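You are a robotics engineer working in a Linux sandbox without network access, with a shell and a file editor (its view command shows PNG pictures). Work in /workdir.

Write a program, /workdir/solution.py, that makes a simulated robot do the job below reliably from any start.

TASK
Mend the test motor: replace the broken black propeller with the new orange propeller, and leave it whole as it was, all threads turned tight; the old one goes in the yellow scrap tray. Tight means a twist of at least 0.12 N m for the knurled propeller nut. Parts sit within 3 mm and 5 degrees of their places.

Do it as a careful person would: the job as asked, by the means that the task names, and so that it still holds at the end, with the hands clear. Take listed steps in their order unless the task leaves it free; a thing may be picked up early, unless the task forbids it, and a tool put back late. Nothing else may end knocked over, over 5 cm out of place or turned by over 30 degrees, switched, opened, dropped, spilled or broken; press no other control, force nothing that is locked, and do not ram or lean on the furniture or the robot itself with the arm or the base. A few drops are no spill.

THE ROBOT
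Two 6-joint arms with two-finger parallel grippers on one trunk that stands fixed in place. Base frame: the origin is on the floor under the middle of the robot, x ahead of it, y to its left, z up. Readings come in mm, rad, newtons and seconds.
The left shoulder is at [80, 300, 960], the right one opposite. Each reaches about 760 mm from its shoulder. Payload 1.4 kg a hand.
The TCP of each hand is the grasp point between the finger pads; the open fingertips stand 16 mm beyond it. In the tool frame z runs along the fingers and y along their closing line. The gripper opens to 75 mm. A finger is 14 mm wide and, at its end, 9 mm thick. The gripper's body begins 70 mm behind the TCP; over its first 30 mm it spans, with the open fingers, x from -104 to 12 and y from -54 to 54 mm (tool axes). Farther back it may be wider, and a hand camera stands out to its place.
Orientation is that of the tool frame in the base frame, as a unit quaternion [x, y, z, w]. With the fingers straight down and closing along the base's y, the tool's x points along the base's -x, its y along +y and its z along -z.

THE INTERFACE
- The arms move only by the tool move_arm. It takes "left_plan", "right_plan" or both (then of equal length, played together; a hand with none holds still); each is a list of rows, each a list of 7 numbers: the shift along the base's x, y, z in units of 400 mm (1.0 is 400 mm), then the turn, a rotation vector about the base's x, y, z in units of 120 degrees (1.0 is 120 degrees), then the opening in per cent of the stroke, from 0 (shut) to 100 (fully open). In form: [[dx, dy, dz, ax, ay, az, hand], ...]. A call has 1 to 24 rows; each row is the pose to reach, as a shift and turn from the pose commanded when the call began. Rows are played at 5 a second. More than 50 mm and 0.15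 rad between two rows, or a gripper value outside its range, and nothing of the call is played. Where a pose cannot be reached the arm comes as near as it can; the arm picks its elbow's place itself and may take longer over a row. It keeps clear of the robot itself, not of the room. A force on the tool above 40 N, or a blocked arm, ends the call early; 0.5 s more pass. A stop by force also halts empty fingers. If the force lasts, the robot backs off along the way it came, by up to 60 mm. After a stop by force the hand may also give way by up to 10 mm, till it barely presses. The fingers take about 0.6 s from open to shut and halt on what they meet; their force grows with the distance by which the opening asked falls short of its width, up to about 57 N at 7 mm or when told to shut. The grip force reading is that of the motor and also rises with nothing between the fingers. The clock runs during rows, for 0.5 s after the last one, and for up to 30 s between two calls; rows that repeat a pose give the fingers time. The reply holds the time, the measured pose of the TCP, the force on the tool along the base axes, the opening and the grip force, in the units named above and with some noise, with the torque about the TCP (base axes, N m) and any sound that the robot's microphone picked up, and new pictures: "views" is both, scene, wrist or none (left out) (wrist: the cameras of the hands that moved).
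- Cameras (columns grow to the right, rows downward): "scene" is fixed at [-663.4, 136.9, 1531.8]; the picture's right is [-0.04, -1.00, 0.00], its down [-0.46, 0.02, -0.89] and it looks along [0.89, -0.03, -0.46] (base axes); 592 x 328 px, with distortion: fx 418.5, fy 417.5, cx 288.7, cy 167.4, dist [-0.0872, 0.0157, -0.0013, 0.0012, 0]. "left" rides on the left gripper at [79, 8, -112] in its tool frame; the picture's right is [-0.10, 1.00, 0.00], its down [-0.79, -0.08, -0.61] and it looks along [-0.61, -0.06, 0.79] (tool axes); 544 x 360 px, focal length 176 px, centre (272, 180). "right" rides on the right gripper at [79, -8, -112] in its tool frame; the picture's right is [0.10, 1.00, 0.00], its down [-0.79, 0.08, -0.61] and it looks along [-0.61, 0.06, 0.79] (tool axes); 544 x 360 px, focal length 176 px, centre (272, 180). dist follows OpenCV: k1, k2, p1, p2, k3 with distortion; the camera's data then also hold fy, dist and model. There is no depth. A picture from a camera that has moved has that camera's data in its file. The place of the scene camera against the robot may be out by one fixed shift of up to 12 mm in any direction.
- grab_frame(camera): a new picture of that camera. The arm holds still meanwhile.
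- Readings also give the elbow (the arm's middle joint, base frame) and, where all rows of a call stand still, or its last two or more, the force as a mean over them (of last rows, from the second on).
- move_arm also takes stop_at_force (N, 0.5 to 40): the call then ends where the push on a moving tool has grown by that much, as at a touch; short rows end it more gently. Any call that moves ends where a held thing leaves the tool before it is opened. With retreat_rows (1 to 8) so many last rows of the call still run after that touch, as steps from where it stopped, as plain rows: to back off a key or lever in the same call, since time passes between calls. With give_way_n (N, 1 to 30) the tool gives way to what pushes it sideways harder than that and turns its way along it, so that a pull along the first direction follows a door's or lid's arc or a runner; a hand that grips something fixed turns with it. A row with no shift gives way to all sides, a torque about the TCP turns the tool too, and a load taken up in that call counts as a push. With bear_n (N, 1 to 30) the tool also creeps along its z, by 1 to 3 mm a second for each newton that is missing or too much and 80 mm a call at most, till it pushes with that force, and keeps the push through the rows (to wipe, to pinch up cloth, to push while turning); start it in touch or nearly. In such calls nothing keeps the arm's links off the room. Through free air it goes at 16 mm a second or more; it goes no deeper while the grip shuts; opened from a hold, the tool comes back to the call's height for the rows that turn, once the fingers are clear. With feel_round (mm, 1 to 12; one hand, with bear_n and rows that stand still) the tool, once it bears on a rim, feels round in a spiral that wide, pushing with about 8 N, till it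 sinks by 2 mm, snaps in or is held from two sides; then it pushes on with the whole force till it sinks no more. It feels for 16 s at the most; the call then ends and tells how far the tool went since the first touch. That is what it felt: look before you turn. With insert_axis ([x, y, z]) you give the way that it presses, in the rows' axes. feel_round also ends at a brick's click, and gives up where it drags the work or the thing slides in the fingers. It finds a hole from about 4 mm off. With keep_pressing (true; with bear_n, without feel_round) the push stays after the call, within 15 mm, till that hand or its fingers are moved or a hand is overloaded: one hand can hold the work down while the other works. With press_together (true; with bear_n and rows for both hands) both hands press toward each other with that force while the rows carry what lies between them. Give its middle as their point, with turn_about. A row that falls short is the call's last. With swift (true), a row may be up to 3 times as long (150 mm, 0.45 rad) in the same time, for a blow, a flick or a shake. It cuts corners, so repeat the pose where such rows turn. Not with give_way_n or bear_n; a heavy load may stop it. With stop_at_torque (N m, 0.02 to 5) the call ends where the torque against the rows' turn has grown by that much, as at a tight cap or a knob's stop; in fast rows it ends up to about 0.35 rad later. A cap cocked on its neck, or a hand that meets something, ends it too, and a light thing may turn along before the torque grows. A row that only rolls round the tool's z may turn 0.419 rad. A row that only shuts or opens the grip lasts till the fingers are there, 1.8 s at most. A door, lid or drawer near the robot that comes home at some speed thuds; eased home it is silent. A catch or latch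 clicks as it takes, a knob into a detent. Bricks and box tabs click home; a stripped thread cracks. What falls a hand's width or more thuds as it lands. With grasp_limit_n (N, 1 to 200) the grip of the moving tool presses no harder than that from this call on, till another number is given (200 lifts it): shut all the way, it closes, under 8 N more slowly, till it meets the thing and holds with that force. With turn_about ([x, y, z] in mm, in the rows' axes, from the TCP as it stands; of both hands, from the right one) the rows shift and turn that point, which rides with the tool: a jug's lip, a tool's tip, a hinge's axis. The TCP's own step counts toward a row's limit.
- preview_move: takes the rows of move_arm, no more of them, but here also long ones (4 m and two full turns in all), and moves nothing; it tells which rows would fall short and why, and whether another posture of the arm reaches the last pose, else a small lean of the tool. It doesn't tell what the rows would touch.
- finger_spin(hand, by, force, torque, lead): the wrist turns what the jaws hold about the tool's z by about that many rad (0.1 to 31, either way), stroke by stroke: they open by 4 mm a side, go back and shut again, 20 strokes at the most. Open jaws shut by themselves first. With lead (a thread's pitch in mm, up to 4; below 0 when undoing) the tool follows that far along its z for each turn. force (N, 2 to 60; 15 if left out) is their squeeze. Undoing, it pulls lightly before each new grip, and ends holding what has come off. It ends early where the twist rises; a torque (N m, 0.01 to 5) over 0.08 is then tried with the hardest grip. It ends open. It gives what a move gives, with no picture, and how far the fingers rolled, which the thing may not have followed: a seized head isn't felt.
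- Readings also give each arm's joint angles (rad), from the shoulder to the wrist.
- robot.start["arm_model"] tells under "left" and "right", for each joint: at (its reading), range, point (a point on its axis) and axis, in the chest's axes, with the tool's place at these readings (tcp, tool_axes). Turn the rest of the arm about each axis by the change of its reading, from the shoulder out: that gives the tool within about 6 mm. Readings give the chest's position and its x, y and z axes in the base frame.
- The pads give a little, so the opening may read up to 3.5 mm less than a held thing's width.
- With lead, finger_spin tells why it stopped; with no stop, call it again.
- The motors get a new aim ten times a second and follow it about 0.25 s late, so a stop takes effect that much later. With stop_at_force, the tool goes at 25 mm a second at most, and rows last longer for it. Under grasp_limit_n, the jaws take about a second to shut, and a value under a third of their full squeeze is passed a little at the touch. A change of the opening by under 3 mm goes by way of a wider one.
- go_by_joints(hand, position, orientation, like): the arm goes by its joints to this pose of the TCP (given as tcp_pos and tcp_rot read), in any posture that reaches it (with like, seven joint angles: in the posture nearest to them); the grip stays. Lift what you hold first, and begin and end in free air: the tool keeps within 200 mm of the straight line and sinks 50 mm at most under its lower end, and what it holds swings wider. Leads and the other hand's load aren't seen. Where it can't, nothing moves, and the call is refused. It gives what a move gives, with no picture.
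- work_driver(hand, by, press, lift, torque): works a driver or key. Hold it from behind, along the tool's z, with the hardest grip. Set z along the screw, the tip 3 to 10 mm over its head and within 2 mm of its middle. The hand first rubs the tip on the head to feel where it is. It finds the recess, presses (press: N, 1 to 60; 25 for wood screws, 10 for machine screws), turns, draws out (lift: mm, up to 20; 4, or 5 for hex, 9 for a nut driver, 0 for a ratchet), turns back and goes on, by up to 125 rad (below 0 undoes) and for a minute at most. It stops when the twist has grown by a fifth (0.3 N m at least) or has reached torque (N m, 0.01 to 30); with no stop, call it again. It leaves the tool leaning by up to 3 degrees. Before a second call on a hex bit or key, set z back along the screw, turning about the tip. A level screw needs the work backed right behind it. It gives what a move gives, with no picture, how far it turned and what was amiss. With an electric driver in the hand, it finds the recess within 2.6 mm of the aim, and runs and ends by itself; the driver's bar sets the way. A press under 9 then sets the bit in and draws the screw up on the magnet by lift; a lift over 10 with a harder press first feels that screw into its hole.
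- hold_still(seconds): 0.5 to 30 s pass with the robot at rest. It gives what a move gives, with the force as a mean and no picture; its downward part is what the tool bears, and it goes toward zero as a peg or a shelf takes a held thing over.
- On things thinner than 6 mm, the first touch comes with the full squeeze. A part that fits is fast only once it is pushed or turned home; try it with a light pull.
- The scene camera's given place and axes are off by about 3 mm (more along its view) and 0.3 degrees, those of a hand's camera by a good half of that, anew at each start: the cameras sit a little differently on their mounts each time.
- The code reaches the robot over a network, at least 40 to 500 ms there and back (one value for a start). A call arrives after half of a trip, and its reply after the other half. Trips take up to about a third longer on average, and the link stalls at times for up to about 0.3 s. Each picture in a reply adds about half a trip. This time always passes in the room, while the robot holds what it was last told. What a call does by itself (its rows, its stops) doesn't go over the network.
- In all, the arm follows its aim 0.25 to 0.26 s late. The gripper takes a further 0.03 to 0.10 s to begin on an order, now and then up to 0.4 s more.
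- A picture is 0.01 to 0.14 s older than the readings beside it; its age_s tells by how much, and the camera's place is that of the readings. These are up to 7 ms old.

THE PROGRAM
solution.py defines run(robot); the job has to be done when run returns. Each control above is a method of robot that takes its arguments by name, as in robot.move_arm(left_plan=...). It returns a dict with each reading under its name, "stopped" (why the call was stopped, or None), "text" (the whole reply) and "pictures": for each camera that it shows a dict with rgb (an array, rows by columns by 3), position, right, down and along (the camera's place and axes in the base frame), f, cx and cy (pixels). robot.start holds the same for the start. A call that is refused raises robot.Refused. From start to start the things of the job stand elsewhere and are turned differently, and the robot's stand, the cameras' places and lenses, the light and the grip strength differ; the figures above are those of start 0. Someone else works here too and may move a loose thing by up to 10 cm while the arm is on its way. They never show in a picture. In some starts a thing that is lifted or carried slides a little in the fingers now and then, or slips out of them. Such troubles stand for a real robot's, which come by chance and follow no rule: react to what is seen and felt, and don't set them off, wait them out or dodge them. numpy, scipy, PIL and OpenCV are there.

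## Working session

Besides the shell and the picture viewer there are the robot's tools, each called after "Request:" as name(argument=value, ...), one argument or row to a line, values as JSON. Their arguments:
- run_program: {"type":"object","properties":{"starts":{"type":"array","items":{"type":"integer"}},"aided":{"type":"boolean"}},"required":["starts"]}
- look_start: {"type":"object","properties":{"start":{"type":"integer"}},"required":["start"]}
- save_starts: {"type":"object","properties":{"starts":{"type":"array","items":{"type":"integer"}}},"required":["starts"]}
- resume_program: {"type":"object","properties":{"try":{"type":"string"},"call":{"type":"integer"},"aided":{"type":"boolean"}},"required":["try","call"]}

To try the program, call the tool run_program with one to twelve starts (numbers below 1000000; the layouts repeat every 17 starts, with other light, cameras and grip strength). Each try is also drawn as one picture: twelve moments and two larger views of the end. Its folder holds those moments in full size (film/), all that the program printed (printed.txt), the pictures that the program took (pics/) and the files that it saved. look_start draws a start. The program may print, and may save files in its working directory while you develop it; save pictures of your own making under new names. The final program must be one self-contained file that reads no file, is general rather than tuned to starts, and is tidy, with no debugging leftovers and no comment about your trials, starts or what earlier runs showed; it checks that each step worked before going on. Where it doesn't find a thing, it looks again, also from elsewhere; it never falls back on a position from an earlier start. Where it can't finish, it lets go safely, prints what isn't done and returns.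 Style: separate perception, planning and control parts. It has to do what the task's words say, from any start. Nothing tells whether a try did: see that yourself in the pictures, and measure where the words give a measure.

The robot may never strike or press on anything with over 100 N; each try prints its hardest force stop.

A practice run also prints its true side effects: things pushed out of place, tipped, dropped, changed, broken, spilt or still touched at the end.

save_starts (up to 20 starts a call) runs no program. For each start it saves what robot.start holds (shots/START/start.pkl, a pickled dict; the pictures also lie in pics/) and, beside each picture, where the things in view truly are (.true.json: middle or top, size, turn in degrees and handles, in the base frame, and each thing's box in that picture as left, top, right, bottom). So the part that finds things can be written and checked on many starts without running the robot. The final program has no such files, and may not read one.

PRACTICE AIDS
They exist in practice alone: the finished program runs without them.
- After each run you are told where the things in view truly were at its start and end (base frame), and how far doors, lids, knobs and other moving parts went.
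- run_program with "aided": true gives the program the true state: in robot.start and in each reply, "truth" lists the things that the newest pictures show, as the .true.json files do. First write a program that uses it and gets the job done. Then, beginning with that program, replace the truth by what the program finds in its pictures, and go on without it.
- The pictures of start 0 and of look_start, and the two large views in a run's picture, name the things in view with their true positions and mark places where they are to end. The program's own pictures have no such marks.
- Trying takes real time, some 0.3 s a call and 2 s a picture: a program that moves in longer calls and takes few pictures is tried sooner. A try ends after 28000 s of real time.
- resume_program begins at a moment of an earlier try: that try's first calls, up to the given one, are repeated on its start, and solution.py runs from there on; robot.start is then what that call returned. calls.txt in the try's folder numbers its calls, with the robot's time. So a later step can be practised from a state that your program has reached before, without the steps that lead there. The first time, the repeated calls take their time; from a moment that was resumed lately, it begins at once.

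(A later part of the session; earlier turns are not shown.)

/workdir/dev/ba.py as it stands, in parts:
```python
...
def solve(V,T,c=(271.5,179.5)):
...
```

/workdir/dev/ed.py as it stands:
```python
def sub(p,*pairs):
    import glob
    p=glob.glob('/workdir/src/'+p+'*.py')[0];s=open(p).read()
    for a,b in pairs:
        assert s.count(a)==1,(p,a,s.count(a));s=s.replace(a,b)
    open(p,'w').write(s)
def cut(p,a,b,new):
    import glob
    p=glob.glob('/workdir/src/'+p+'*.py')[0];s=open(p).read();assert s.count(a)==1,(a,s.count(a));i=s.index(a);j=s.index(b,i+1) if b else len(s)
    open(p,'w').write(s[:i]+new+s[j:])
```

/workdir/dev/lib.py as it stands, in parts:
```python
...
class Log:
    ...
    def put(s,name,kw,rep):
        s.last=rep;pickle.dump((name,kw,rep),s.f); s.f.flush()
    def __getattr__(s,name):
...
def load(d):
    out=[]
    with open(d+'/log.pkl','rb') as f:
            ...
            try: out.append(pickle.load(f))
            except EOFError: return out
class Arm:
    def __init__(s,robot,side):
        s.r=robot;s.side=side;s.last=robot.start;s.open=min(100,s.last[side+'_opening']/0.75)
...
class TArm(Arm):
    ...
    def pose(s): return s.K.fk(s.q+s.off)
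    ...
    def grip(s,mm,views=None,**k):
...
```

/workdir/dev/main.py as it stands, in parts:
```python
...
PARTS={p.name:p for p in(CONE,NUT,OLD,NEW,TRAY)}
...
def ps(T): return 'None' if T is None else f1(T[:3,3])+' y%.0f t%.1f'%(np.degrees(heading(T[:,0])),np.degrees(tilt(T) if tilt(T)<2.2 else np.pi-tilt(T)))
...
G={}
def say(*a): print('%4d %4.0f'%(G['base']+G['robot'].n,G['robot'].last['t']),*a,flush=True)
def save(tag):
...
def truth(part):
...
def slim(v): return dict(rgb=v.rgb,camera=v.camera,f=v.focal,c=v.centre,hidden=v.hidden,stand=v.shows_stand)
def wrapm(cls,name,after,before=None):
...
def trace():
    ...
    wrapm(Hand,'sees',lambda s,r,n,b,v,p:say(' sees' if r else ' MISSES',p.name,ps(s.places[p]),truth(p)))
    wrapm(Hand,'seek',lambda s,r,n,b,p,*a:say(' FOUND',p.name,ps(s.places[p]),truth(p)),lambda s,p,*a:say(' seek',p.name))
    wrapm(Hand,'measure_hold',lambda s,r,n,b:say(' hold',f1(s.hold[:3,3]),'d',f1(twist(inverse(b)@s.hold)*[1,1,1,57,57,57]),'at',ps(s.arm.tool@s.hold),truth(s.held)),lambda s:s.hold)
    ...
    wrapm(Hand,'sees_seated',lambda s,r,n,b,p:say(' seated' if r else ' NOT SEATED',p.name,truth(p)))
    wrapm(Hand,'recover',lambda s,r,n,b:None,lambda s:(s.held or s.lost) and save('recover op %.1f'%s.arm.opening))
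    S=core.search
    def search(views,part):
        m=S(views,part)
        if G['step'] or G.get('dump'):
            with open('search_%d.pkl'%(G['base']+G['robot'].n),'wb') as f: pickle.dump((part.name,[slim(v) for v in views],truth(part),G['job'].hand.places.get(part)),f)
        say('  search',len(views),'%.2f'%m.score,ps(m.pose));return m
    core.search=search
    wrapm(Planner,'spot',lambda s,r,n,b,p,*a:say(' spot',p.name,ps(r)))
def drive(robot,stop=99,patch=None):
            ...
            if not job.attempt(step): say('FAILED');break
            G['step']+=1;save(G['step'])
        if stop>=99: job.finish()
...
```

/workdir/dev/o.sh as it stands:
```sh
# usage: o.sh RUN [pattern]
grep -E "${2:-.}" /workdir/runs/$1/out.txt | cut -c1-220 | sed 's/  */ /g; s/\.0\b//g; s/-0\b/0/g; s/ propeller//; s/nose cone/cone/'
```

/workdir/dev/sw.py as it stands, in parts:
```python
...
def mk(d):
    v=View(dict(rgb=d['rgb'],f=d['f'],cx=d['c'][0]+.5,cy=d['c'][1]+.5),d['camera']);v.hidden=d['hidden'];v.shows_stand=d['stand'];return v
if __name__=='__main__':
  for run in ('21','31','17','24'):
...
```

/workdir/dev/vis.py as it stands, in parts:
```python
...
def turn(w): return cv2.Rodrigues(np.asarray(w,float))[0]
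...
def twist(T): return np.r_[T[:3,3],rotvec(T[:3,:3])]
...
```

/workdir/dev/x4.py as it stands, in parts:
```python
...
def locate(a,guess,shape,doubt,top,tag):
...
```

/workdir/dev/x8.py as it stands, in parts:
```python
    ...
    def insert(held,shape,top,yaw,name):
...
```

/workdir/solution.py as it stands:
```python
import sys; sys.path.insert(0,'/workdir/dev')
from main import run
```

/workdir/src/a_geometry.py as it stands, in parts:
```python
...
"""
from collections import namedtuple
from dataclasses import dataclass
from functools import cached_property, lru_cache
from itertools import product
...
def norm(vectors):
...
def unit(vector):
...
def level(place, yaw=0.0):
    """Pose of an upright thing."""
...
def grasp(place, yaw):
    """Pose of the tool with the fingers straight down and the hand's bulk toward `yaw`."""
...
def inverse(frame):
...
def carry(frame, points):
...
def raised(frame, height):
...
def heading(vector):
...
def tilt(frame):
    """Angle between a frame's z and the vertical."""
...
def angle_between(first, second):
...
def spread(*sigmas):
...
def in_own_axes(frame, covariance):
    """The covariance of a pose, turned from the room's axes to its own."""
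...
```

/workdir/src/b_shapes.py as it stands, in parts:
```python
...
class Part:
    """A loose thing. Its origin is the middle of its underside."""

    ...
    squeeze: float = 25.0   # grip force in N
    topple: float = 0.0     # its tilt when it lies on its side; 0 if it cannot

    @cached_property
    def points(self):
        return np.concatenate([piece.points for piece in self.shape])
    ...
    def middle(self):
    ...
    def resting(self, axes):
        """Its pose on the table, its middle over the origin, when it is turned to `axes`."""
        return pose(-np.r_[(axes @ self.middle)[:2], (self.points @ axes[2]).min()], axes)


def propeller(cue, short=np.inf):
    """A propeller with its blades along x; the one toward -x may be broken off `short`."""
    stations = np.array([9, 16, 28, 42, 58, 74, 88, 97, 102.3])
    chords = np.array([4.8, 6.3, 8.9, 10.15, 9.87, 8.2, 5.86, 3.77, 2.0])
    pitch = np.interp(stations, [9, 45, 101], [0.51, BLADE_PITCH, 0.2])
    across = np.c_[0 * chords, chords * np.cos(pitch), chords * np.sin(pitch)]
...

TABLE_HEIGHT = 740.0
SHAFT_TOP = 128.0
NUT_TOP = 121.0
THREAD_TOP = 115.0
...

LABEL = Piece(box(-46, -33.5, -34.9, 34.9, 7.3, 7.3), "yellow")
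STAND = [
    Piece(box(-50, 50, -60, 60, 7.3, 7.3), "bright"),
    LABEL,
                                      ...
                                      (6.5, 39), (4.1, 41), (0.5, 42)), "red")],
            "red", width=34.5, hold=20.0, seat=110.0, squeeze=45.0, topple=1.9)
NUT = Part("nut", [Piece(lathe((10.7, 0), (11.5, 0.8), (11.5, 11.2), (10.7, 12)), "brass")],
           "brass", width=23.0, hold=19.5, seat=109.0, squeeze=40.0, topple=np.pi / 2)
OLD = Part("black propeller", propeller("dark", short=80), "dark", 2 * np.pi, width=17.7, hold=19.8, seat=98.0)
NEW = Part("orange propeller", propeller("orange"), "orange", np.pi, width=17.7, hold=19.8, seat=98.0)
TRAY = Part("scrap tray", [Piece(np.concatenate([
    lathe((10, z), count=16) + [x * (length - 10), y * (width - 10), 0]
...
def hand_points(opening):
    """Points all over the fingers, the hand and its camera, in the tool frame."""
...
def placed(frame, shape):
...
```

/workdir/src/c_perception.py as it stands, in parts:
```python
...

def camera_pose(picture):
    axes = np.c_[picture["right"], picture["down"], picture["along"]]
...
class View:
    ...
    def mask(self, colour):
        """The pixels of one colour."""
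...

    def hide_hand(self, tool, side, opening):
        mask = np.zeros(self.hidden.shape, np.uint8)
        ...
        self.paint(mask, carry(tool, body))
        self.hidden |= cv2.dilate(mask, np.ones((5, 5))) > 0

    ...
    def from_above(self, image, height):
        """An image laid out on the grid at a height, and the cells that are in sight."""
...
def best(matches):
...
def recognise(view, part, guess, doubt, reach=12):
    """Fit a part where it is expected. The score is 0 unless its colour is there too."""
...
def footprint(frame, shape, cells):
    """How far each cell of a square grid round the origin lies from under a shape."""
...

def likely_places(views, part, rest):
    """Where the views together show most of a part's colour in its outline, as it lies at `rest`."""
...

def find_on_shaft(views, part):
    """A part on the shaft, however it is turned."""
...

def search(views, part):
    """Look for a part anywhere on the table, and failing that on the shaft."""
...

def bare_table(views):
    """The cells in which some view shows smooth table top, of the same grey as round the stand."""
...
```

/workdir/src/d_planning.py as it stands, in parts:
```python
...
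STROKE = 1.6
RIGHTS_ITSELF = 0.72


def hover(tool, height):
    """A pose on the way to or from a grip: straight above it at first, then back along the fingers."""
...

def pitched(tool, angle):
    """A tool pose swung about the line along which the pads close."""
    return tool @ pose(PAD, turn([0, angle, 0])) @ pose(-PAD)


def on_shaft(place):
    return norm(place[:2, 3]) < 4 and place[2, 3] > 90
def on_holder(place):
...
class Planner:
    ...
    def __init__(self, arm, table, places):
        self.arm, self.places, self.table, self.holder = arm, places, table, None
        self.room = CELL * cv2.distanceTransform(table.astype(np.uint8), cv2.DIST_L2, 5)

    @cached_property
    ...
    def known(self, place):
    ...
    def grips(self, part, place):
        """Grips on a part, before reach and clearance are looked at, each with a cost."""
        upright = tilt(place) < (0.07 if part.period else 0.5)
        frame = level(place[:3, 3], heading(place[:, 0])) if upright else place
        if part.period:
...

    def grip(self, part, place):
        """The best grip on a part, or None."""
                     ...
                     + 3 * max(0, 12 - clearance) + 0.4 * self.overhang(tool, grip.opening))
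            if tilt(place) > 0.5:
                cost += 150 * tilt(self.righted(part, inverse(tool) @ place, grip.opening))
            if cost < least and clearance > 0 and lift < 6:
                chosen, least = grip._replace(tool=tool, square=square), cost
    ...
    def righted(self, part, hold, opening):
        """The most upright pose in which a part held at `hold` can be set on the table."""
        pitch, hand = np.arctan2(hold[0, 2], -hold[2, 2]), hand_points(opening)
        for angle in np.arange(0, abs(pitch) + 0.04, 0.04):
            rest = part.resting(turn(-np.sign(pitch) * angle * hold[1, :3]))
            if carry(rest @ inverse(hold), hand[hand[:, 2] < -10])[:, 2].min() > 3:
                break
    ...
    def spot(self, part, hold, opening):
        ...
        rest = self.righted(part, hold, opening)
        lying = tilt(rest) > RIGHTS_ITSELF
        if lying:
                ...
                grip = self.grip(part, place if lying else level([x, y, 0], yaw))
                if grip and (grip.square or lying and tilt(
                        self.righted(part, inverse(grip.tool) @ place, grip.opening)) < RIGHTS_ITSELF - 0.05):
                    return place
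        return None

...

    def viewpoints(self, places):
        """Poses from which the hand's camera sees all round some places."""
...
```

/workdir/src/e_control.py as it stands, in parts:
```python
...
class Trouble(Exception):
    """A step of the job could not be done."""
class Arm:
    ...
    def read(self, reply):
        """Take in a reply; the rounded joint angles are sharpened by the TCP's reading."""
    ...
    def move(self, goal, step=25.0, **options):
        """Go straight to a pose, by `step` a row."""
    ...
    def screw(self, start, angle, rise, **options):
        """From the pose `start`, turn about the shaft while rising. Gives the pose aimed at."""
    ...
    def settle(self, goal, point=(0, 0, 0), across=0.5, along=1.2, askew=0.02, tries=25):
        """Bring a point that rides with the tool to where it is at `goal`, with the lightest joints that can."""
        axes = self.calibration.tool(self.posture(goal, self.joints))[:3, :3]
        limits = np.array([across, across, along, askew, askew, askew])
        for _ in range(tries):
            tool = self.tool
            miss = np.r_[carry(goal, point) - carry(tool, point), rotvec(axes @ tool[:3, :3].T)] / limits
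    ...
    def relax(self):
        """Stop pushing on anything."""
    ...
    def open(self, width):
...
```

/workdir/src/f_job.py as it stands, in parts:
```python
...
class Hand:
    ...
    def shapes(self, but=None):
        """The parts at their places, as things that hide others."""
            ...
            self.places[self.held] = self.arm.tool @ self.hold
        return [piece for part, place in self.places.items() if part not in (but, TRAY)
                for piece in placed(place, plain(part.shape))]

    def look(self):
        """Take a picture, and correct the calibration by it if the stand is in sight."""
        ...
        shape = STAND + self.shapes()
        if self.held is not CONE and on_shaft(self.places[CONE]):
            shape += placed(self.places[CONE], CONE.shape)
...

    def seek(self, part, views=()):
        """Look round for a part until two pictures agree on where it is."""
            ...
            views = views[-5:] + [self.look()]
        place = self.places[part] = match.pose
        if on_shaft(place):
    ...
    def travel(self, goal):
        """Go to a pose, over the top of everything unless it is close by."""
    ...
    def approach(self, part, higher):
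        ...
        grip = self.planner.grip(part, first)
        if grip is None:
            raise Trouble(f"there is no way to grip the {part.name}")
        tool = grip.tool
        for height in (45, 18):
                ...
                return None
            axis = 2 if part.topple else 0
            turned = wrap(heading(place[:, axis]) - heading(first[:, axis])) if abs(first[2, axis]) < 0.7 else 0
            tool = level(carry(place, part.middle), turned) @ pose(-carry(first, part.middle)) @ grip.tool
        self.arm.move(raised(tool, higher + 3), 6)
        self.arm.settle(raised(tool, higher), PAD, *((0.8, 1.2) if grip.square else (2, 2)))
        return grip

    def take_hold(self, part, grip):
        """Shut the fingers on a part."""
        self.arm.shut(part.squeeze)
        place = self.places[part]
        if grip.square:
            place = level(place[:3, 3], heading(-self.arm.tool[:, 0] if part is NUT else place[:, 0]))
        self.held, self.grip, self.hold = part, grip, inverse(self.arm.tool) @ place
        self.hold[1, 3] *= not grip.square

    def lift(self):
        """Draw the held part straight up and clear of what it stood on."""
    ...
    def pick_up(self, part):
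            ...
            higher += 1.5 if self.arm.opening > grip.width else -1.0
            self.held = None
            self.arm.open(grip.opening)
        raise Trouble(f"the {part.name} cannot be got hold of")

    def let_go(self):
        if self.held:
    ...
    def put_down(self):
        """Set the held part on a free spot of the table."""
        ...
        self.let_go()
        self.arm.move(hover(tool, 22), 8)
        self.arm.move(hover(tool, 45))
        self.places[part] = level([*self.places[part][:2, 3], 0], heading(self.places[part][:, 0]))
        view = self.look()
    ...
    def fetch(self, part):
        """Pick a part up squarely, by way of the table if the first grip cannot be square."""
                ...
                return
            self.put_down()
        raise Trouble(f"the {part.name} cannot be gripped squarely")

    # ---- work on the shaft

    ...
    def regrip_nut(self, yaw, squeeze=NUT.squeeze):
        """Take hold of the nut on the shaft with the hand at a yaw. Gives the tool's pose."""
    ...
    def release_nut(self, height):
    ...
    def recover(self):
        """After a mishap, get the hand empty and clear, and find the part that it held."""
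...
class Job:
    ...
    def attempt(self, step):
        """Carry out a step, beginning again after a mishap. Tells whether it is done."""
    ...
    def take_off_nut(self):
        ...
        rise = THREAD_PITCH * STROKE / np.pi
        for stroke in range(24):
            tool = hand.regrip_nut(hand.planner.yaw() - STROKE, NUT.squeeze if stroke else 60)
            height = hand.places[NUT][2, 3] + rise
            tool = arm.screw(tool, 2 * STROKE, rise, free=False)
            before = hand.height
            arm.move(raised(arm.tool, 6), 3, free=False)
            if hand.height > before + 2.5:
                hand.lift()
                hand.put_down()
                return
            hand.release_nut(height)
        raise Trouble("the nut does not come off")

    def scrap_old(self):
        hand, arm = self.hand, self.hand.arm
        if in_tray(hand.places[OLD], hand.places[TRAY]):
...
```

View /workdir/dev/m.png

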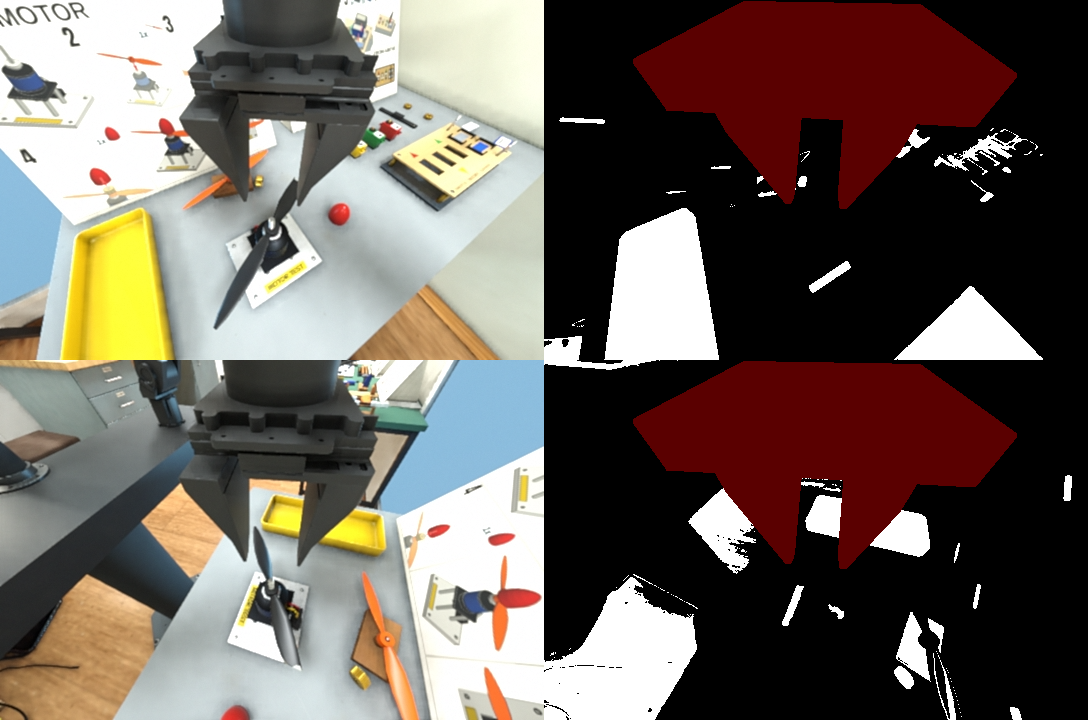

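```bash
cd /workdir && grep -l "left the tool" runs/*/out.txt; for r in $(grep -l "left the tool" runs/02[5-9]*/out.txt runs/03[01]*/out.txt| cut -d/ -f2); do echo == $r; sh dev/o.sh $r | grep -B3 -A4 "left the tool" | cut -c1-130; done; cat runs/031_start61/solution.py
```

```text
runs/011_start4/out.txt
runs/026_start39/out.txt
runs/033_start62/out.txt
runs/033_start63/out.txt
== 026_start39
 292 671 sees nut [-100.1 31.4 0.1] y75 t0.1 TRUE [-100 31 0] y41 t0
 298 681 took nut [-100.7 31 19] y-100 t0.5 square op 22.2
 301 687 hold [0.6 0.2 18.9] d [0.2 0.2 0.1 0 0 0] at [-101 31.1 43.1] y80 t0.1 TRUE [-101 31 43] y43 t0
Mishap: the arm was stopped (stopped in row 8 (right hand): the held thing left the tool; the commanded pose is now the measured o
 302 691 SAVED recover op 0.1
 305 697 seek nut
 313 722 FOUND nut [-100 32 0.5] y0 t0.4 TRUE [-100 32 0] y44 t0
 317 732 sees nut [-100.3 31.8 0.6] y0 t0.4 TRUE [-100 32 0] y44 t0
import sys; sys.path.insert(0,'/workdir/dev')
from main import *
def patch(job):
    job.survey();hand=job.hand;arm=hand.arm;G['dump']=1;rng=np.random.default_rng(int(G['robot'].start['left_tcp_pos'][0]*10))
    for cycle in range(4):
        if not job.attempt(lambda:hand.pick_up(NEW)): return True
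        for _ in range(300):
            if cycle==0: t=pose(rng.normal(size=3)*[8,8,0])@raised(arm.tool,rng.uniform(0,40));break
            c=[hand.planner.holder[:3,3],np.zeros(3),hand.places[TRAY][:3,3]][cycle-1]*[1,1,0]
            p=level(c+rng.normal(size=3)*[60,60,0]+UP*rng.uniform(45,75),rng.uniform(-3,3));t=p@inverse(hand.hold)
            if norm(p[:2,3])<180 and p[0,3]>-70 and arm.solve(hover(t,40),lean=0) is not None and hand.planner.clearance(t,50,NEW)>10 and gap(carry(p,NEW.points),np.eye(4),STAND)>8 and hand.planner.overhang(t,40)<10 and gap(carry(p,NEW.points)*[1,1,0]+UP*103,hand.places[OLD],OLD.shape)>10 and min(gap(carry(p,NEW.points)*[1,1,0]+UP*5,*o) for o in hand.planner.obstacles(NEW))<1: break
        hand.travel(t);arm.open(hand.grip.width+8);say('DROP',cycle,ps(arm.tool@hand.hold));hand.lost.add(NEW);hand.held=None
        try: hand.recover()
        except Trouble as e: say(e);return True
    job.attempt(lambda:hand.fetch(NEW))
    return True
def run(robot): drive(robot,patch=patch)
```

```bash
cd /workdir/dev && python - <<'E'
import glob,pickle,collections
for d in sorted(glob.glob('../runs/0[23]*')):
    fs=sorted(glob.glob(d+'/search_*.pkl'),key=lambda f:int(f.split('_')[-1][:-4]))
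    o=[]
    for f in fs:
        n,V,tr,last=pickle.load(open(f,'rb'));o.append('%s:%s%d%s'%(f.split('_')[-1][:-4],n[0] if n!='nose cone' else 'c',len(V),tr.replace(' TRUE ','').replace('.0','') if not o or tr!=pt else ''));pt=tr
    if o: print(d[8:],' '.join(o))
E
```

```text
030_start51 40:c2[89.8 95.5 -6] y-5 t109 69:c2[108.2 78.5 0] y119 t0 72:c3 74:c4 99:c2[68.6 89.8 -6] y7 t109 127:c2[114.6 83.4 -6] y-11 t109 130:c3 132:c4 162:c2[111 75.7 0] y-189 t0 165:c3 167:c4 196:c2[74.2 85.6 -6] y-148 t109 225:c2[116.7 81.3 -6] y-176 t109 228:c3 230:c4 261:c2[115.3 78.5 0] y-46 t0 264:c3 266:c4 293:c2[61.5 87 -6] y98 t109 322:c2[111.7 72.1 0] y92 t0 325:c3 327:c4
030_start53 40:c2[-60 -96 -6] y-8 t109 71:c2[8 -138 0] y-178 t0 96:c2[48 -176 -6] y-83 t109 98:c3 100:c4 130:c2[10 -143 0] y-164 t0 133:c3 135:c4 163:c2[2 -168 -746] y29 t109 165:c3 167:c4 169:c5 172:c6 174:c6 177:c6 179:c6 181:c6 183:c6 186:c6
031_start54 36:o2[69 -33 4.5] y-104 t84 38:o3 40:o4 42:o5 45:o6 48:o6 50:o6 53:o6
031_start58 39:o2[24 -145 0.5] y-78 t177 65:o2[69 -177 -0.5] y-26 t180 67:o3
031_start59 33:o2[77 41 30.5] y-123 t13 36:o3 55:o2[80 38 29.5] y-96 t10 75:o2[74 36 32.5] y-91 t54 78:o3 80:o4 82:o5 84:o6 87:o6 90:o6 93:o6 95:o6 98:o6 100:o6 103:o6 112:o2 115:o3 117:o4 119:o5 121:o6 124:o6 126:o6 130:o6 132:o6 135:o6 137:o6 140:o6 149:o2 152:o3 154:o4 156:o5 158:o6 161:o6 163:o6 166:o6 168:o6 171:o6 173:o6 176:o6 185:o2 188:o3 190:o4 192:o5 194:o6 197:o6 199:o6 202:o6 204:o6 207:o6 209:o6 212:o6
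031_start61 37:o2[38 -52 9.5] y-117 t8
033_start62 179:n2[134 -47 5] y-38 t90 212:o2[160 4 25.5] y-75 t0 246:c2[57 -126 0] y-54 t0
033_start63 182:n2[0 0 115] y81 t0
033_start64 223:b2[32 198 8.5] y172 t84 226:b3 229:b4 231:b5 233:b6 236:b6 238:b6 240:b6 243:b6
```

```bash
cd /workdir && cp -r src /workdir/dev/src_bak1 && cd dev && python - <<'E'
from ed import *
sub('a',('from collections import namedtuple\n','from collections import namedtuple\nfrom copy import copy\n'))
sub('b',('''    topple: float = 0.0     # its tilt when it lies on its side; 0 if it cannot
''','''    topple: float = 0.0     # its tilt when it lies on its side
    rights: float = 0.0     # the tilt from which it falls back upright
    thickness: float = 0.0  # between its faces, if it looks the same either way up
'''),
('''        return pose(-np.r_[(axes @ self.middle)[:2], (self.points @ axes[2]).min()], axes)
''','''        return pose(-np.r_[(axes @ self.middle)[:2], (self.points @ axes[2]).min()], axes)

    def facing(self, place, direction):
        """Of the poses that look like `place`, one whose top is toward a direction."""
        if self.thickness and place[:3, 2] @ direction < 0:
            return place @ pose(UP * self.thickness, turn([np.pi, 0, 0]))
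        return place
'''),
('squeeze=45.0, topple=1.9)','squeeze=45.0, topple=1.9, rights=0.72)'),
('squeeze=40.0, topple=np.pi / 2)','squeeze=40.0, topple=1.57, rights=0.87, thickness=12.0)'),
('''OLD = Part("black propeller", propeller("dark", short=80), "dark", 2 * np.pi, width=17.7, hold=19.8, seat=98.0)
NEW = Part("orange propeller", propeller("orange"), "orange", np.pi, width=17.7, hold=19.8, seat=98.0)
''','''HUB = dict(width=17.7, hold=19.8, seat=98.0, topple=1.47, rights=0.8, thickness=11.0)
OLD = Part("black propeller", propeller("dark", short=80), "dark", 2 * np.pi, **HUB)
NEW = Part("orange propeller", propeller("orange"), "orange", np.pi, **HUB)
'''))
sub('c',('''    def hide_hand(self''','''    def without(self, shape):
        """The same view with a shape's picture counted as hidden."""
        view = copy(self)
        view.hidden = self.hidden | grown(self.area(shape), 1)
        return view

    def hide_hand(self'''),
('''        self.hidden |= cv2.dilate(mask, np.ones((5, 5))) > 0''','''        self.hidden |= grown(mask, 2)'''),
('''def camera_pose(picture):''','''def grown(mask, pixels):
    return cv2.dilate(mask.astype(np.uint8), np.ones((2 * pixels + 1, 2 * pixels + 1))) > 0


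def camera_pose(picture):'''))
cut('c','def likely_places','def find_on_shaft','''def likely_places(views, part, height):
    """Where the views together show most of a part's colour in its outline, as it stands at a height."""
    layers = [view.from_above(view.mask(part.colour), height + part.middle[2]) for view in views]
    share = sum(colour * seen for colour, seen in layers) / (0.5 + sum(seen for _, seen in layers))
    yaws, answers = part.yaws(np.radians(5)), []
    for yaw in yaws:
        away = footprint(level(0, yaw), part.shape, 2 * int(norm(part.points).max() / CELL) + 15)
        under, around = away == 0, (away > 4) & (away < 13)
        answers.append(cv2.filter2D(share, -1, under / under.sum() - 0.7 * around / around.sum()))
    answer = np.max(answers, axis=0)
    for _ in range(3):
        cell = np.unravel_index(answer.argmax(), answer.shape)
        if answer[cell] > 0.12:
            yield level([*GRID[cell], height], yaws[np.argmax([layer[cell] for layer in answers])])
        answer[norm(GRID - GRID[cell]) < 25] = 0


def overlap(views, part, place):
    """How well a part at a place covers the patches of its colour there, over all views."""
    both, either = 0, 1
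    for view in views:
        area = view.area(placed(place, part.shape))
        area, colour = area & ~view.hidden, view.mask(part.colour) & grown(area, 5)
        both, either = both + np.count_nonzero(area & colour), either + np.count_nonzero(area | colour)
    return both / either


def ways_to_lie(part, place):
    """The poses in which a part may have come to rest where it would stand at `place`."""
    if part is TRAY:
        return [place]
    if part.period:
        turns = [turn([0, pitch, 0]) @ turn([roll, 0, 0])
                 for pitch in (0, -0.12, 0.12) for roll in (0, -0.6, 0.6, -part.topple, part.topple)]
    else:
        turns = [np.eye(3)] + [turn(UP * yaw) @ turn([part.topple, 0, 0]) for yaw in np.radians(np.arange(0, 360, 20))]
    return [raised(place, step) @ part.resting(axes) for axes in turns for step in (0, BASE_HEIGHT)]


def confirm(views, part, guess):
    """Refine a guess over several views. The score is that of the second best of them."""
    doubt = spread(8, 8, 4, 0.15, 0.05, 0.08) if part.period and part.topple else spread(8, 8, 4, 0.03, 0.03, 0.08)
    if not part.period:
        doubt = in_own_axes(guess, spread(8, 8, 4, 0.05, 0.05, 0.25))
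    play = spread(1.5, 1.5, 1, 0.01, 0.01, 0.01)
    scores = []
    for view in 2 * views:
        match = recognise(view, part, guess, doubt + play, reach=6)
        if match.score > 0.5:
            step = twist(inverse(guess) @ match.pose)
            if step @ np.linalg.solve(doubt + play, step) < 25:
                guess, doubt = match.pose, np.linalg.inv(np.linalg.inv(doubt + play) + match.information)
            else:
                match = Match(guess)
        scores.append(match.score)
    return Match(part.facing(guess, UP), score=sorted([0.0] + scores[len(views):])[-2])


''')
cut('c','def search','def bare_table','''def search(views, part, others):
    """Look for a part on the table, past the `others`. Gives the matches, the likeliest by its colour first."""
    views = [view.without(others) for view in views]
    guesses = []
    for height in (0, HOLDER_HEIGHT) if part is NEW else (0,):
        for place in likely_places(views, part, height):
            ranked = [(overlap(views, part, guess), guess) for guess in ways_to_lie(part, place)]
            guesses += sorted(ranked, key=lambda option: -option[0])[:3]
    guesses.sort(key=lambda option: -option[0])
    return [confirm(views, part, guess) for share, guess in guesses[:8] if share > 0.15]


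''')
sub('b',('TABLE_HEIGHT = 740.0\n','TABLE_HEIGHT = 740.0\nBASE_HEIGHT = 7.3\n'),
('box(-46, -33.5, -34.9, 34.9, 7.3, 7.3)','box(-46, -33.5, -34.9, 34.9, BASE_HEIGHT, BASE_HEIGHT)'),
('box(-50, 50, -60, 60, 7.3, 7.3)','box(-50, 50, -60, 60, BASE_HEIGHT, BASE_HEIGHT)'))
E
cat > st.py <<'E'
"""offline search check: st.py run:n ..."""
from sw import *
import time
def case(c):
    r,n=c.split(':');name,V,tr,last,*o=pickle.load(open(glob.glob('/workdir/runs/%s/search_%s.pkl'%(r.replace('_','_start'),n))[0],'rb'))
    part=PARTS[name];V=[mk(d) for d in V]
    others=o[0] if o else STAND[1:]+(placed(level([50,210,0]),TRAY.shape) if part is NUT else [])
    return part,V,tr,others
if __name__=='__main__':
  for c in sys.argv[1:]:
    part,V,tr,others=case(c);t=time.time();M=search(V,part,others)
    print(c,len(V),tr.replace('.0',''),'%.0fs'%(time.time()-t),' | '.join('%s %.2f o%.2f'%(ps(m.pose),m.score,overlap([v.without(others) for v in V],part,m.pose)) for m in sorted(M,key=lambda m:-m.score)[:2]))
E
python st.py 033_62:179 033_62:212 033_62:246 033_64:223 033_64:229 031_54:36 031_54:40 031_54:45 031_58:39 031_58:65 031_59:33 031_59:55 031_59:75 031_59:80 031_61:37 030_51:40 030_51:69 030_51:127 030_51:132 030_53:96 030_53:172
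```

```text
033_62:179 2  TRUE [134 -47 5] y-38 t90 2s [129.6 -51.8 11.3] y147 t87.5 0.71 o0.71 | [129.4 -51.6 11.3] y-36 t87.4 0.00 o0.70
033_62:212 2  TRUE [160 4 25.5] y-75 t0 4s [158.9 3.9 26.3] y105 t3.8 0.98 o0.68 | [158.9 3.9 26.3] y105 t3.8 0.98 o0.68
033_62:246 2  TRUE [57 -126 0] y-54 t0 2s [58.6 -126.5 -1.6] y2 t1.7 1.00 o0.85 | [65.2 -131.9 22.2] y-120 t108.9 0.00 o0.73
033_64:223 2  TRUE [32 198 8.5] y172 t84 3s [25.4 206.4 10.7] y-8 t85.9 0.85 o0.75 | [25.3 206.2 10.6] y-8 t85.7 0.84 o0.75
033_64:229 4  TRUE [32 198 8.5] y172 t84 7s [24.0 206.1 10.8] y-8 t86.2 0.93 o0.72 | [24.4 206.4 10.6] y-8 t86.2 0.92 o0.72
031_54:36 2  TRUE [69 -33 4.5] y-104 t84 4s [-238.0 -155.5 9.3] y0 t84.2 0.00 o0.32 | [352.0 20.0 0.0] y70 t0.0 0.00 o0.31
031_54:40 4  TRUE [69 -33 4.5] y-104 t84 6s [308.0 -86.0 26.0] y100 t0.0 0.00 o0.34 | [304.1 -108.5 25.9] y95 t11.5 0.00 o0.35
031_54:45 6  TRUE [69 -33 4.5] y-104 t84 8s [63.6 -32.5 10.3] y76 t80.7 0.85 o0.39 | [63.6 -31.6 10.9] y76 t80.6 0.85 o0.39
031_58:39 2  TRUE [24 -145 0.5] y-78 t177 4s [25.0 -147.5 -1.5] y101 t13.8 0.84 o0.72 | [24.2 -147.6 -1.8] y101 t3.3 0.83 o0.74
031_58:65 2  TRUE [69 -177 -0.5] y-26 t180 3s [69.0 -171.5 8.8] y156 t19.4 0.00 o0.74 | [68.9 -177.9 -0.5] y154 t1.8 0.00 o0.73
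031_59:33 2  TRUE [77 41 30.5] y-123 t13 5s [77.1 41.0 29.8] y57 t10.8 0.85 o0.71 | [77.1 41.0 29.9] y57 t11.0 0.82 o0.71
031_59:55 2  TRUE [80 38 29.5] y-96 t10 4s [79.6 38.3 29.5] y84 t9.1 0.98 o0.78 | [79.7 38.3 29.4] y84 t9.2 0.98 o0.78
031_59:75 2  TRUE [74 36 32.5] y-91 t54 3s [77.6 -29.0 39.0] y99 t76.5 0.24 o0.36 | [87.1 -5.5 31.0] y100 t34.4 0.13 o0.25
031_59:80 4  TRUE [74 36 32.5] y-91 t54 5s [34.0 378.0 26.0] y95 t0.0 0.00 o0.46 | [37.1 378.3 31.0] y95 t34.4 0.00 o0.46
031_61:37 2  TRUE [38 -52 9.5] y-117 t8 4s [39.4 -51.9 10.0] y63 t8.4 0.73 o0.69 | [39.4 -51.7 9.1] y63 t8.2 0.72 o0.70
030_51:40 2  TRUE [89.8 95.5 -6] y-5 t109 2s [99.3 81.1 22.3] y-117 t108.8 0.45 o0.73 | [121.0 -385.7 21.6] y-58 t108.5 0.43 o0.58
030_51:69 2  TRUE [108.2 78.5 0] y119 t0 1s [109.4 77.2 -0.3] y2 t0.6 0.00 o0.78 | [105.2 84.7 22.2] y20 t108.9 0.00 o0.64
030_51:127 2  TRUE [114.6 83.4 -6] y-11 t109 1s [112.0 70.0 -0.4] y0 t0.0 0.00 o0.75 | [118.8 88.7 22.2] y-20 t108.9 0.00 o0.71
030_51:132 4  TRUE [114.6 83.4 -6] y-11 t109 2s [121.5 -389.7 21.3] y-62 t107.7 0.50 o0.59 | [112.0 76.0 6.9] y0 t0.0 0.46 o0.73
030_53:96 2  TRUE [48 -176 -6] y-83 t109 2s [292.8 218.8 29.5] y-140 t108.9 0.00 o0.41 | [268.4 -54.5 22.2] y80 t108.9 0.00 o0.40
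030_53:172 6  TRUE [2 -168 -746] y29 t109 3s [379.2 79.2 29.6] y102 t108.7 0.47 o0.32 | [413.9 86.9 20.7] y-71 t109.6 0.32 o0.30
```

```bash
cd /workdir/dev && python - <<'E'
from ed import *
sub('d',('RIGHTS_ITSELF = 0.72\n',''),
('''def pitched(tool, angle):
    """A tool pose swung about the line along which the pads close."""
    return tool @ pose(PAD, turn([0, angle, 0])) @ pose(-PAD)
''','''def pinch(point, line, pitch):
    """The tool's pose for closing the pads along a line through a point, swung about it from the steepest."""
    fingers = unit(line * line[2] - UP)
    return pose(point, np.c_[np.cross(line, fingers), line, fingers] @ turn([0, pitch, 0])) @ pose(-PAD)
'''),
('''self.arm, self.places, self.table, self.holder = arm, places, table, None
''','''self.arm, self.places, self.table, self.holder = arm, places, table, None
        self.failed = []
'''),
('''        upright = tilt(place) < (0.07 if part.period else 0.5)
''','''@@@'''))
cut('d','@@@','    def grip(self','''        upright, lying = tilt(place) < (0.07 if part.period else 0.3), tilt(place) > 0.75
        frame = level(place[:3, 3], heading(place[:, 0])) if upright else place
        body = carry(frame, UP * min(part.hold - PAD[2], part.middle[2] if lying else np.inf))
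        if part.period:
            lines = [] if lying or on_holder(place) else [frame[:3, 1]]
        elif upright:
            lines = [turn(UP * (self.yaw(body) + yaw))[:, 1] for yaw in np.radians(np.arange(0, 180, 15))]
        else:
            lines = [unit(np.cross(UP, frame[:3, 2]))]
        spans = [(line, part.width) for line in lines]
        if lying and part.thickness:
            spans.append((frame[:3, 2], part.thickness))
        pitches = [0] if on_shaft(place) else [0, -0.25, -0.45, 0.3, 0.6, 0.8]
        for (line, width), sign, pitch, play in product(spans, (1, -1), pitches, (19, 10)):
            square = upright and not pitch
            cost = 19 - play + 40 * (not square) + 20 * abs(pitch)
            yield Grip(pinch(body, sign * line, pitch), width + play, width, square), cost
        if part.period and not lying and not on_shaft(place):
            for side, station, sign, pitch in product((0, np.pi), (48, 34, 66), (1, -1), (0, -0.25, 0.25, 0.5)):
                blade = frame @ level(0, side) @ pose([station, 0, BLADE_HEIGHT], turn([BLADE_PITCH, 0, 0]))
                cost = 30 + abs(station - 48) + 25 * abs(pitch)
                yield Grip(pinch(blade[:3, 3], sign * blade[:3, 1], pitch), 42, 19.5, False), cost

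''')
sub('d',('''            if tilt(place) > 0.5:
                cost += 150 * tilt(self.righted(part, inverse(tool) @ place, grip.opening))
''','''            cost += 40 * sum(norm((tool - failed)[:3, 3]) < 8 and angle_between(tool, failed) < 0.2
                             for failed in self.failed)
            if tilt(place) > 0.75:
                rest = self.righted(part, held_at(tool, part, place), grip.opening)
                cost += 150 * max(0, tilt(rest) - part.rights + 0.4)
'''),
('''def on_shaft(place):''','''def held_at(tool, part, place):
    """A part's pose in the tool's frame, its top toward the wrist if it has no top of its own."""
    return part.facing(inverse(tool) @ place, -UP)


def on_shaft(place):'''),
('''        pitch, hand = np.arctan2(hold[0, 2], -hold[2, 2]), hand_points(opening)
        for angle in np.arange(0, abs(pitch) + 0.04, 0.04):
            rest = part.resting(turn(-np.sign(pitch) * angle * hold[1, :3]))
''','''        fingers, hand = hold[2, :3], hand_points(opening)
        for angle in np.arange(0, np.arccos(np.clip(-fingers[2], -1, 1)) + 0.04, 0.04):
            rest = part.resting(turn(angle * unit(np.cross(UP, fingers))))
'''),
('lying = tilt(rest) > RIGHTS_ITSELF','lying = tilt(rest) > part.rights'),
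('''                if grip and (grip.square or lying and tilt(
                        self.righted(part, inverse(grip.tool) @ place, grip.opening)) < RIGHTS_ITSELF - 0.05):
                    return place
''','''                if grip and lying:
                    if tilt(self.righted(part, held_at(grip.tool, part, place), grip.opening)) < part.rights - 0.05:
                        return place
                elif grip and grip.square:
                    return place
'''))
cut('d','    def viewpoints',None,'''    def viewpoints(self, place):
        """Poses from which the hand's camera sees all round a place, the nearest first."""
        outward, poses = self.arm.outward(place), []
        for back, side in ((0, -1.2), (0, 1.2), (0, 0), (100, 0), (100, 1.4), (100, -1.4)):
            point = np.r_[place[:2], 190 + 0.2 * back] - back * outward
            if 200 < norm((point - self.arm.shoulder)[:2]) < 520:
                poses.append(grasp(point, heading(outward) + side))
        return poses
''')
cut('f','    def seek(self','        place = self.places[part] = match.pose','''    def locate(self, views, part):
        """What some views tell of a part: its pose or None, and the places that are worth a closer look."""
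        others = STAND[1:] + self.shapes(part)
        if part is NUT:
            others += placed(self.places[TRAY], TRAY.shape) + placed(self.planner.holder, HOLDER)
        matches = search(views, part, others)
        hints = [match.pose for match in matches if part not in self.places or self.planner.known(match.pose)]
        sure = [match for match in matches if match.score > (0.65 if any(match.pose is hint for hint in hints) else 0.8)]
        if part is not TRAY:
            sure += [match for match in [find_on_shaft(views, part)] if match.score > 0.5]
        return best(sure).pose, [hint[:3, 3] for hint in hints]

    def seek(self, part, views=()):
        """Look round for a part until two pictures agree on where it is."""
        last = self.places.get(part, np.eye(4))[:3, 3]
        centres = [np.zeros(3)] + [last] * int(norm(last[:2]) > 40) + [[0, -200, 0], [0, 170, 0]]
        viewpoints = [viewpoint for centre in centres for viewpoint in self.planner.viewpoints(centre)[:4]]
        views, inspected = list(views), [np.zeros(3)]
        while True:
            place, hints = self.locate(views, part) if len(views) > 1 else (None, [])
            if place is not None:
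                break
            for hint in hints[:1]:
                if min(norm((hint - np.array(inspected))[:, :2])) > 40 and len(inspected) < 4:
                    inspected.append(hint)
                    viewpoints = self.planner.viewpoints(hint)[:3] + viewpoints
            if not viewpoints:
                raise Trouble(f"the {part.name} is nowhere to be seen")
            self.travel(viewpoints.pop(0))
            self.arm.open(self.grip.width if self.held else FULL_OPENING)
            views = views[-5:] + [self.look()]
''')
E
grep -n "def seek" -A32 ../src/f_job.py | tail -12; grep -n "self.seek\|hand.seek" ../src/f_job.py
```

```text
94-            height = np.clip(place[2, 3], NUT.seat, THREAD_TOP) if part is NUT else part.seat
95-            self.places[part] = level(UP * height, heading(place[:, 0]))
96-        elif part is NEW and on_holder(place):
97-            self.planner.holder = level([*place[:2, 3], 0], heading(place[:, 0]))
98-
99-    def has_moved(self, view):
100-        """Whether a part has left its place on the table; if so it is found again."""
101-        for part, place in self.places.items():
102-            if part not in (self.held, OLD) and not on_shaft(place) and view.lacks(part, place, STAND + self.shapes(part)):
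103-                self.seek(part, [view])
104-                return True
105-        return False
103:                self.seek(part, [view])
159:                self.seek(part, [view])
234:            self.seek(part, [view])
316:            self.seek(part)
411:        hand.seek(NEW, views)
412:        hand.seek(TRAY, views)
450:                hand.seek(TRAY, [view])
463:            hand.seek(OLD, [view])
```

```bash
cd /workdir/dev && python - <<'E'
from ed import *
cut('f','    def locate(self','    def has_moved','''    def locate(self, views, part):
        """What some views tell of a part: its pose or None, and the places that are worth a closer look."""
        others = STAND[1:] + self.shapes(part)
        if part is NUT:
            others += placed(self.places[TRAY], TRAY.shape) + placed(self.planner.holder, HOLDER)
        sure, hints = [], []
        for match in search(views, part, others):
            plausible = part not in self.places or self.planner.known(match.pose)
            if match.score > (0.65 if plausible else 0.8):
                sure.append(match)
            elif plausible:
                hints.append(match.pose[:3, 3])
        if part in self.places and part is not TRAY:
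            sure += [match for match in [find_on_shaft(views, part)] if match.score > 0.5]
        return best(sure).pose, hints

    def seek(self, part, views=()):
        """Look round for a part until two pictures agree on where it is."""
        self.lost.add(part)
        last = self.places.get(part, np.eye(4))[:3, 3]
        centres = [last] * int(norm(last[:2]) > 40) + [np.zeros(3), [0, -200, 0], [0, 170, 0]]
        viewpoints = [viewpoint for centre in centres for viewpoint in self.planner.viewpoints(centre)[:4]]
        views, inspected = list(views), [centres[0]]
        while True:
            place, hints = self.locate(views, part) if len(views) > 1 else (None, [])
            if place is not None:
                break
            if hints and min(norm((hints[0] - np.array(inspected))[:, :2])) > 40 and len(inspected) < 4:
                inspected.append(hints[0])
                viewpoints = self.planner.viewpoints(hints[0])[:3] + viewpoints
            if not viewpoints:
                raise Trouble(f"the {part.name} is nowhere to be seen")
            self.travel(viewpoints.pop(0))
            if not self.held and self.arm.stroke < 100:
                self.arm.open(FULL_OPENING)
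            views = views[-5:] + [self.look()]
        if on_shaft(place):
            height = np.clip(place[2, 3], NUT.seat, THREAD_TOP) if part is NUT else part.seat
            place = level(UP * height, heading(place[:, 0]))
        elif part is NEW and on_holder(place) and (part not in self.places or norm((place[:3, 3] - last)[:2]) > 10):
            self.planner.holder = level([*place[:2, 3], 0], heading(place[:, 0]))
        self.places[part] = place
        self.lost.remove(part)

''')
sub('f',('''if part not in (but, TRAY)
''','''if part not in (but, TRAY, *self.lost)
'''),
('if self.held is not CONE and on_shaft(self.places[CONE]):','if CONE not in (self.held, *self.lost) and on_shaft(self.places[CONE]):'),
('''            self.seek(part)
            self.lost.remove(part)
''','''            self.seek(part)
'''),
('''        if grip is None:
            raise Trouble(f"there is no way''','''        if grip is None:
            self.lost.add(part)
            raise Trouble(f"there is no way'''),
('''            axis = 2 if part.topple else 0
''','''            axis = 0 if part.period else 2
'''),
('''        self.arm.settle(raised(tool, higher), PAD, *((0.8, 1.2) if grip.square else (2, 2)))
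        return grip
''','''        self.arm.settle(raised(tool, higher), PAD, *((0.8, 1.2) if grip.square else (2, 2)))
        if norm(carry(self.arm.tool, PAD) - carry(raised(tool, higher), PAD)) > 4:
            self.planner.failed.append(grip.tool)
            self.arm.move(hover(tool, 45), 6)
            return None
        return grip
'''),
('''        self.held, self.grip, self.hold = part, grip, inverse(self.arm.tool) @ place
''','''        self.held, self.grip, self.hold = part, grip, held_at(self.arm.tool, part, place)
'''),
('''            self.held = None
            self.arm.open(grip.opening)
''','''            self.held = None
            self.arm.open(grip.opening)
            if not on_shaft(self.places[part]):
                self.planner.failed.append(grip.tool)
'''),
('''        self.arm.move(hover(tool, 22), 8)
        self.arm.move(hover(tool, 45))
''','''        self.arm.move(tool @ pose(-22 * UP), 8)
        self.arm.move(raised(tool @ pose(-35 * UP), 10))
'''),
('''        for stroke in range(24):
            tool = hand.regrip_nut(hand.planner.yaw() - STROKE, NUT.squeeze if stroke else 60)
            height = hand.places[NUT][2, 3] + rise
            tool = arm.screw(tool, 2 * STROKE, rise, free=False)
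            before = hand.height
            arm.move(raised(arm.tool, 6), 3, free=False)
            if hand.height > before + 2.5:
                hand.lift()
                hand.put_down()
                return
            hand.release_nut(height)
        raise Trouble("the nut does not come off")
''','''        for stroke in range(24):
            tool = hand.regrip_nut(hand.planner.yaw() - STROKE, NUT.squeeze if stroke else 60)
            height = hand.places[NUT][2, 3]
            if stroke or height < THREAD_TOP - 2:
                height += rise
                arm.screw(tool, 2 * STROKE, rise, free=False)
            before = hand.height
            arm.move(raised(arm.tool, 6), 3, free=False)
            if hand.height > before + 2.5:
                hand.lift()
                hand.put_down()
                return
            hand.release_nut(height)
        raise Trouble("the nut does not come off")
'''))
sub('e',('''        limits = np.array([across, across, along, askew, askew, askew])
        for _ in range(tries):
''','''        limits, bias = np.array([across, across, along, askew, askew, askew]), self.bias
        for _ in range(tries):
            if np.abs(self.bias - bias).max() > 0.025:
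                self.bias = bias
                self.relax()
                break
'''))
s=open('main.py').read()
a=s.index("    S=core.search");b=s.index("    wrapm(Planner,'spot'")
s=s[:a]+'''    S=core.search
    def search(views,part,others):
        M=S(views,part,others);m=best(M)
        if G['step'] or G.get('dump'):
            with open('search_%d.pkl'%(G['base']+G['robot'].n),'wb') as f: pickle.dump((part.name,[slim(v) for v in views],truth(part),G['job'].hand.places.get(part),[Piece(*p) for p in others] and [tuple(p) for p in others]),f)
        G['n']=G.get('n',0)+1;G['last']='%d views %.2f'%(len(views),m.score);return M
    core.search=search
'''+s[b:]
s=s.replace("say(' FOUND',p.name,ps(s.places[p]),truth(p)),lambda s,p,*a:say(' seek',p.name))","say(' FOUND',p.name,ps(s.places[p]),truth(p),G.get('n'),G.get('last')),lambda s,p,*a:G.update(n=0))")
s=s.replace("wrapm(Hand,'recover',lambda s,r,n,b:None,lambda s:(s.held or s.lost) and save('recover op %.1f'%s.arm.opening))","")
s=s.replace("G['step']+=1;save(G['step'])","G['step']+=1")
open('main.py','w').write(s)
s=open('st.py').read().replace("others=o[0] if o","others=[Piece(*p) for p in o[0]] if o");open('st.py','w').write(s)
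s=open('lib.py').read().replace("s.last=rep;pickle.dump((name,kw,rep),s.f); s.f.flush()","""s.last=rep;rep=dict(rep)
        if name!='start' and rep.get('pictures'): rep['pictures']={k:dict(p,rgb=None,png=__import__('cv2').imencode('.webp',p['rgb'],[64,92])[1]) for k,p in rep['pictures'].items()}
        pickle.dump((name,kw,rep),s.f); s.f.flush()""").replace("""            except EOFError: return out""","""            except EOFError: return out
            for p in (out[-1][2].get('pictures') or {}).values():
                if 'png' in p: p['rgb']=__import__('cv2').imdecode(p['png'],1)""");open('lib.py','w').write(s)
E
grep -n "def settle" -A24 ../src/e_control.py | head -12; time python w2.py 0 4
```

```text
169:    def settle(self, goal, point=(0, 0, 0), across=0.5, along=1.2, askew=0.02, tries=25):
170-        """Bring a point that rides with the tool to where it is at `goal`, with the lightest joints that can."""
171-        axes = self.calibration.tool(self.posture(goal, self.joints))[:3, :3]
172-        limits, bias = np.array([across, across, along, askew, askew, askew]), self.bias
173-        for _ in range(tries):
174-            if np.abs(self.bias - bias).max() > 0.025:
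175-                self.bias = bias
176-                self.relax()
177-                break
178-            tool = self.tool
179-            miss = np.r_[carry(goal, point) - carry(tool, point), rotvec(axes @ tool[:3, :3].T)] / limits
180-            if max(norm(miss[:2]), abs(miss[2]), norm(miss[3:])) < 1 and not self.lean[1]:
0.73 [0.1 -0.1 98.9] y90 t0.7start17 left y0 -66
   nose [-0 0 130] y-81 l0 spot [116 80 19.6] y-45 l0
   nut [-0 0 128.5] y-96 l0 spot [44 104 19.5] y45 l0
   blac [-0 0 117.8] y-90 l0 tray [61.2 210 25.8] y0 l0
   oran [135.2 -76.7 40.9] y-84 l17 spot [-109.9 46 14.9] y-91 l17 15.7s
0.75 [-0.6 -2.9 100.3] y90 t2.1start18 right y0 31
   nose [-0 -0 130] y-74 l0 spot [-4 -148 19.6] y15 l0
   nut [-0 -0 128.5] y91 l0 spot [-64 -124 19.5] y105 l0
   blac [-0 -0 117.8] y90 l0 tray [16 201 35.4] y-1 l29
   oran [123.3 -132.8 40.8] y76 l18 spot [-108.9 -64 14.8] y-90 l18 17.7s
0.73 [-0.8 -2.8 101.1] y90 t2.3start20 right y0 20
   nose [-0 0 130] y80 l0 spot [8 -136 19.6] y-30 l0
   nut [-0 -0 128.5] y95 l0 spot [-76 -124 19.5] y-15 l0
   blac [-0 -0 117.8] y90 l0 tray [16.6 207.9 30.3] y-0 l9
   oran [149.1 -41.7 40.8] y112 l18 spot [67.8 -227.7 14.8] y45 l18 20.6s
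0.75 [-0.3 -2.8 99.6] y90 t3.6start22 right y0 25
   nose [-0 -0 130] y100 l0 spot [-16 -136 19.6] y-45 l0
   nut [-0 -0 128.5] y85 l0 spot [-64 -196 19.5] y-15 l0
   blac [-0 0 117.8] y90 l0 tray [16.8 202.1 29.5] y-0 l24
   oran [162.2 -104 40.8] y106 l18 spot [32 -192.9 14.8] y0 l18 23.5s
real	1m18.383s
user	1m18.289s
sys	0m0.240s
```

```bash
cd /workdir/dev && python - <<'E'
from ed import *
sub('f',('''            self.put_down()
            return
        if part:
            self.let_go()''','''            self.put_down()
        elif part:
            self.let_go()'''))
E
cd /workdir && cat > solution.py <<'E'
import sys; sys.path.insert(0,'/workdir/dev')
from main import *
def patch(job):
    G['dump']=1;rng=np.random.default_rng(int(G['robot'].start['left_tcp_pos'][0]*10))
    for step in (job.survey,job.take_off_cone,job.take_off_nut):
        if not job.attempt(step): return True
    hand=job.hand;arm=hand.arm
    for cycle in range(6):
        if not job.attempt(lambda:(job.take_off_nut(),hand.fetch(NUT))): say('FAILED');return True
        a=rng.uniform(-3.1,3.1);r=[1,4,8,15,5,30][cycle]
        t=level([r*np.cos(a),r*np.sin(a),rng.uniform(135,165)],hand.planner.yaw()+rng.uniform(-1,1))@inverse(hand.hold)
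        hand.travel(t);arm.settle(t);say('DROP',cycle,ps(arm.tool@hand.hold));hand.let_go();hand.lost.add(NUT)
        try: hand.recover()
        except Trouble as e: say(e,truth(NUT));return True
    G['step']=2
def run(robot): drive(robot,patch=patch)
E
```

```text
(no output)
```

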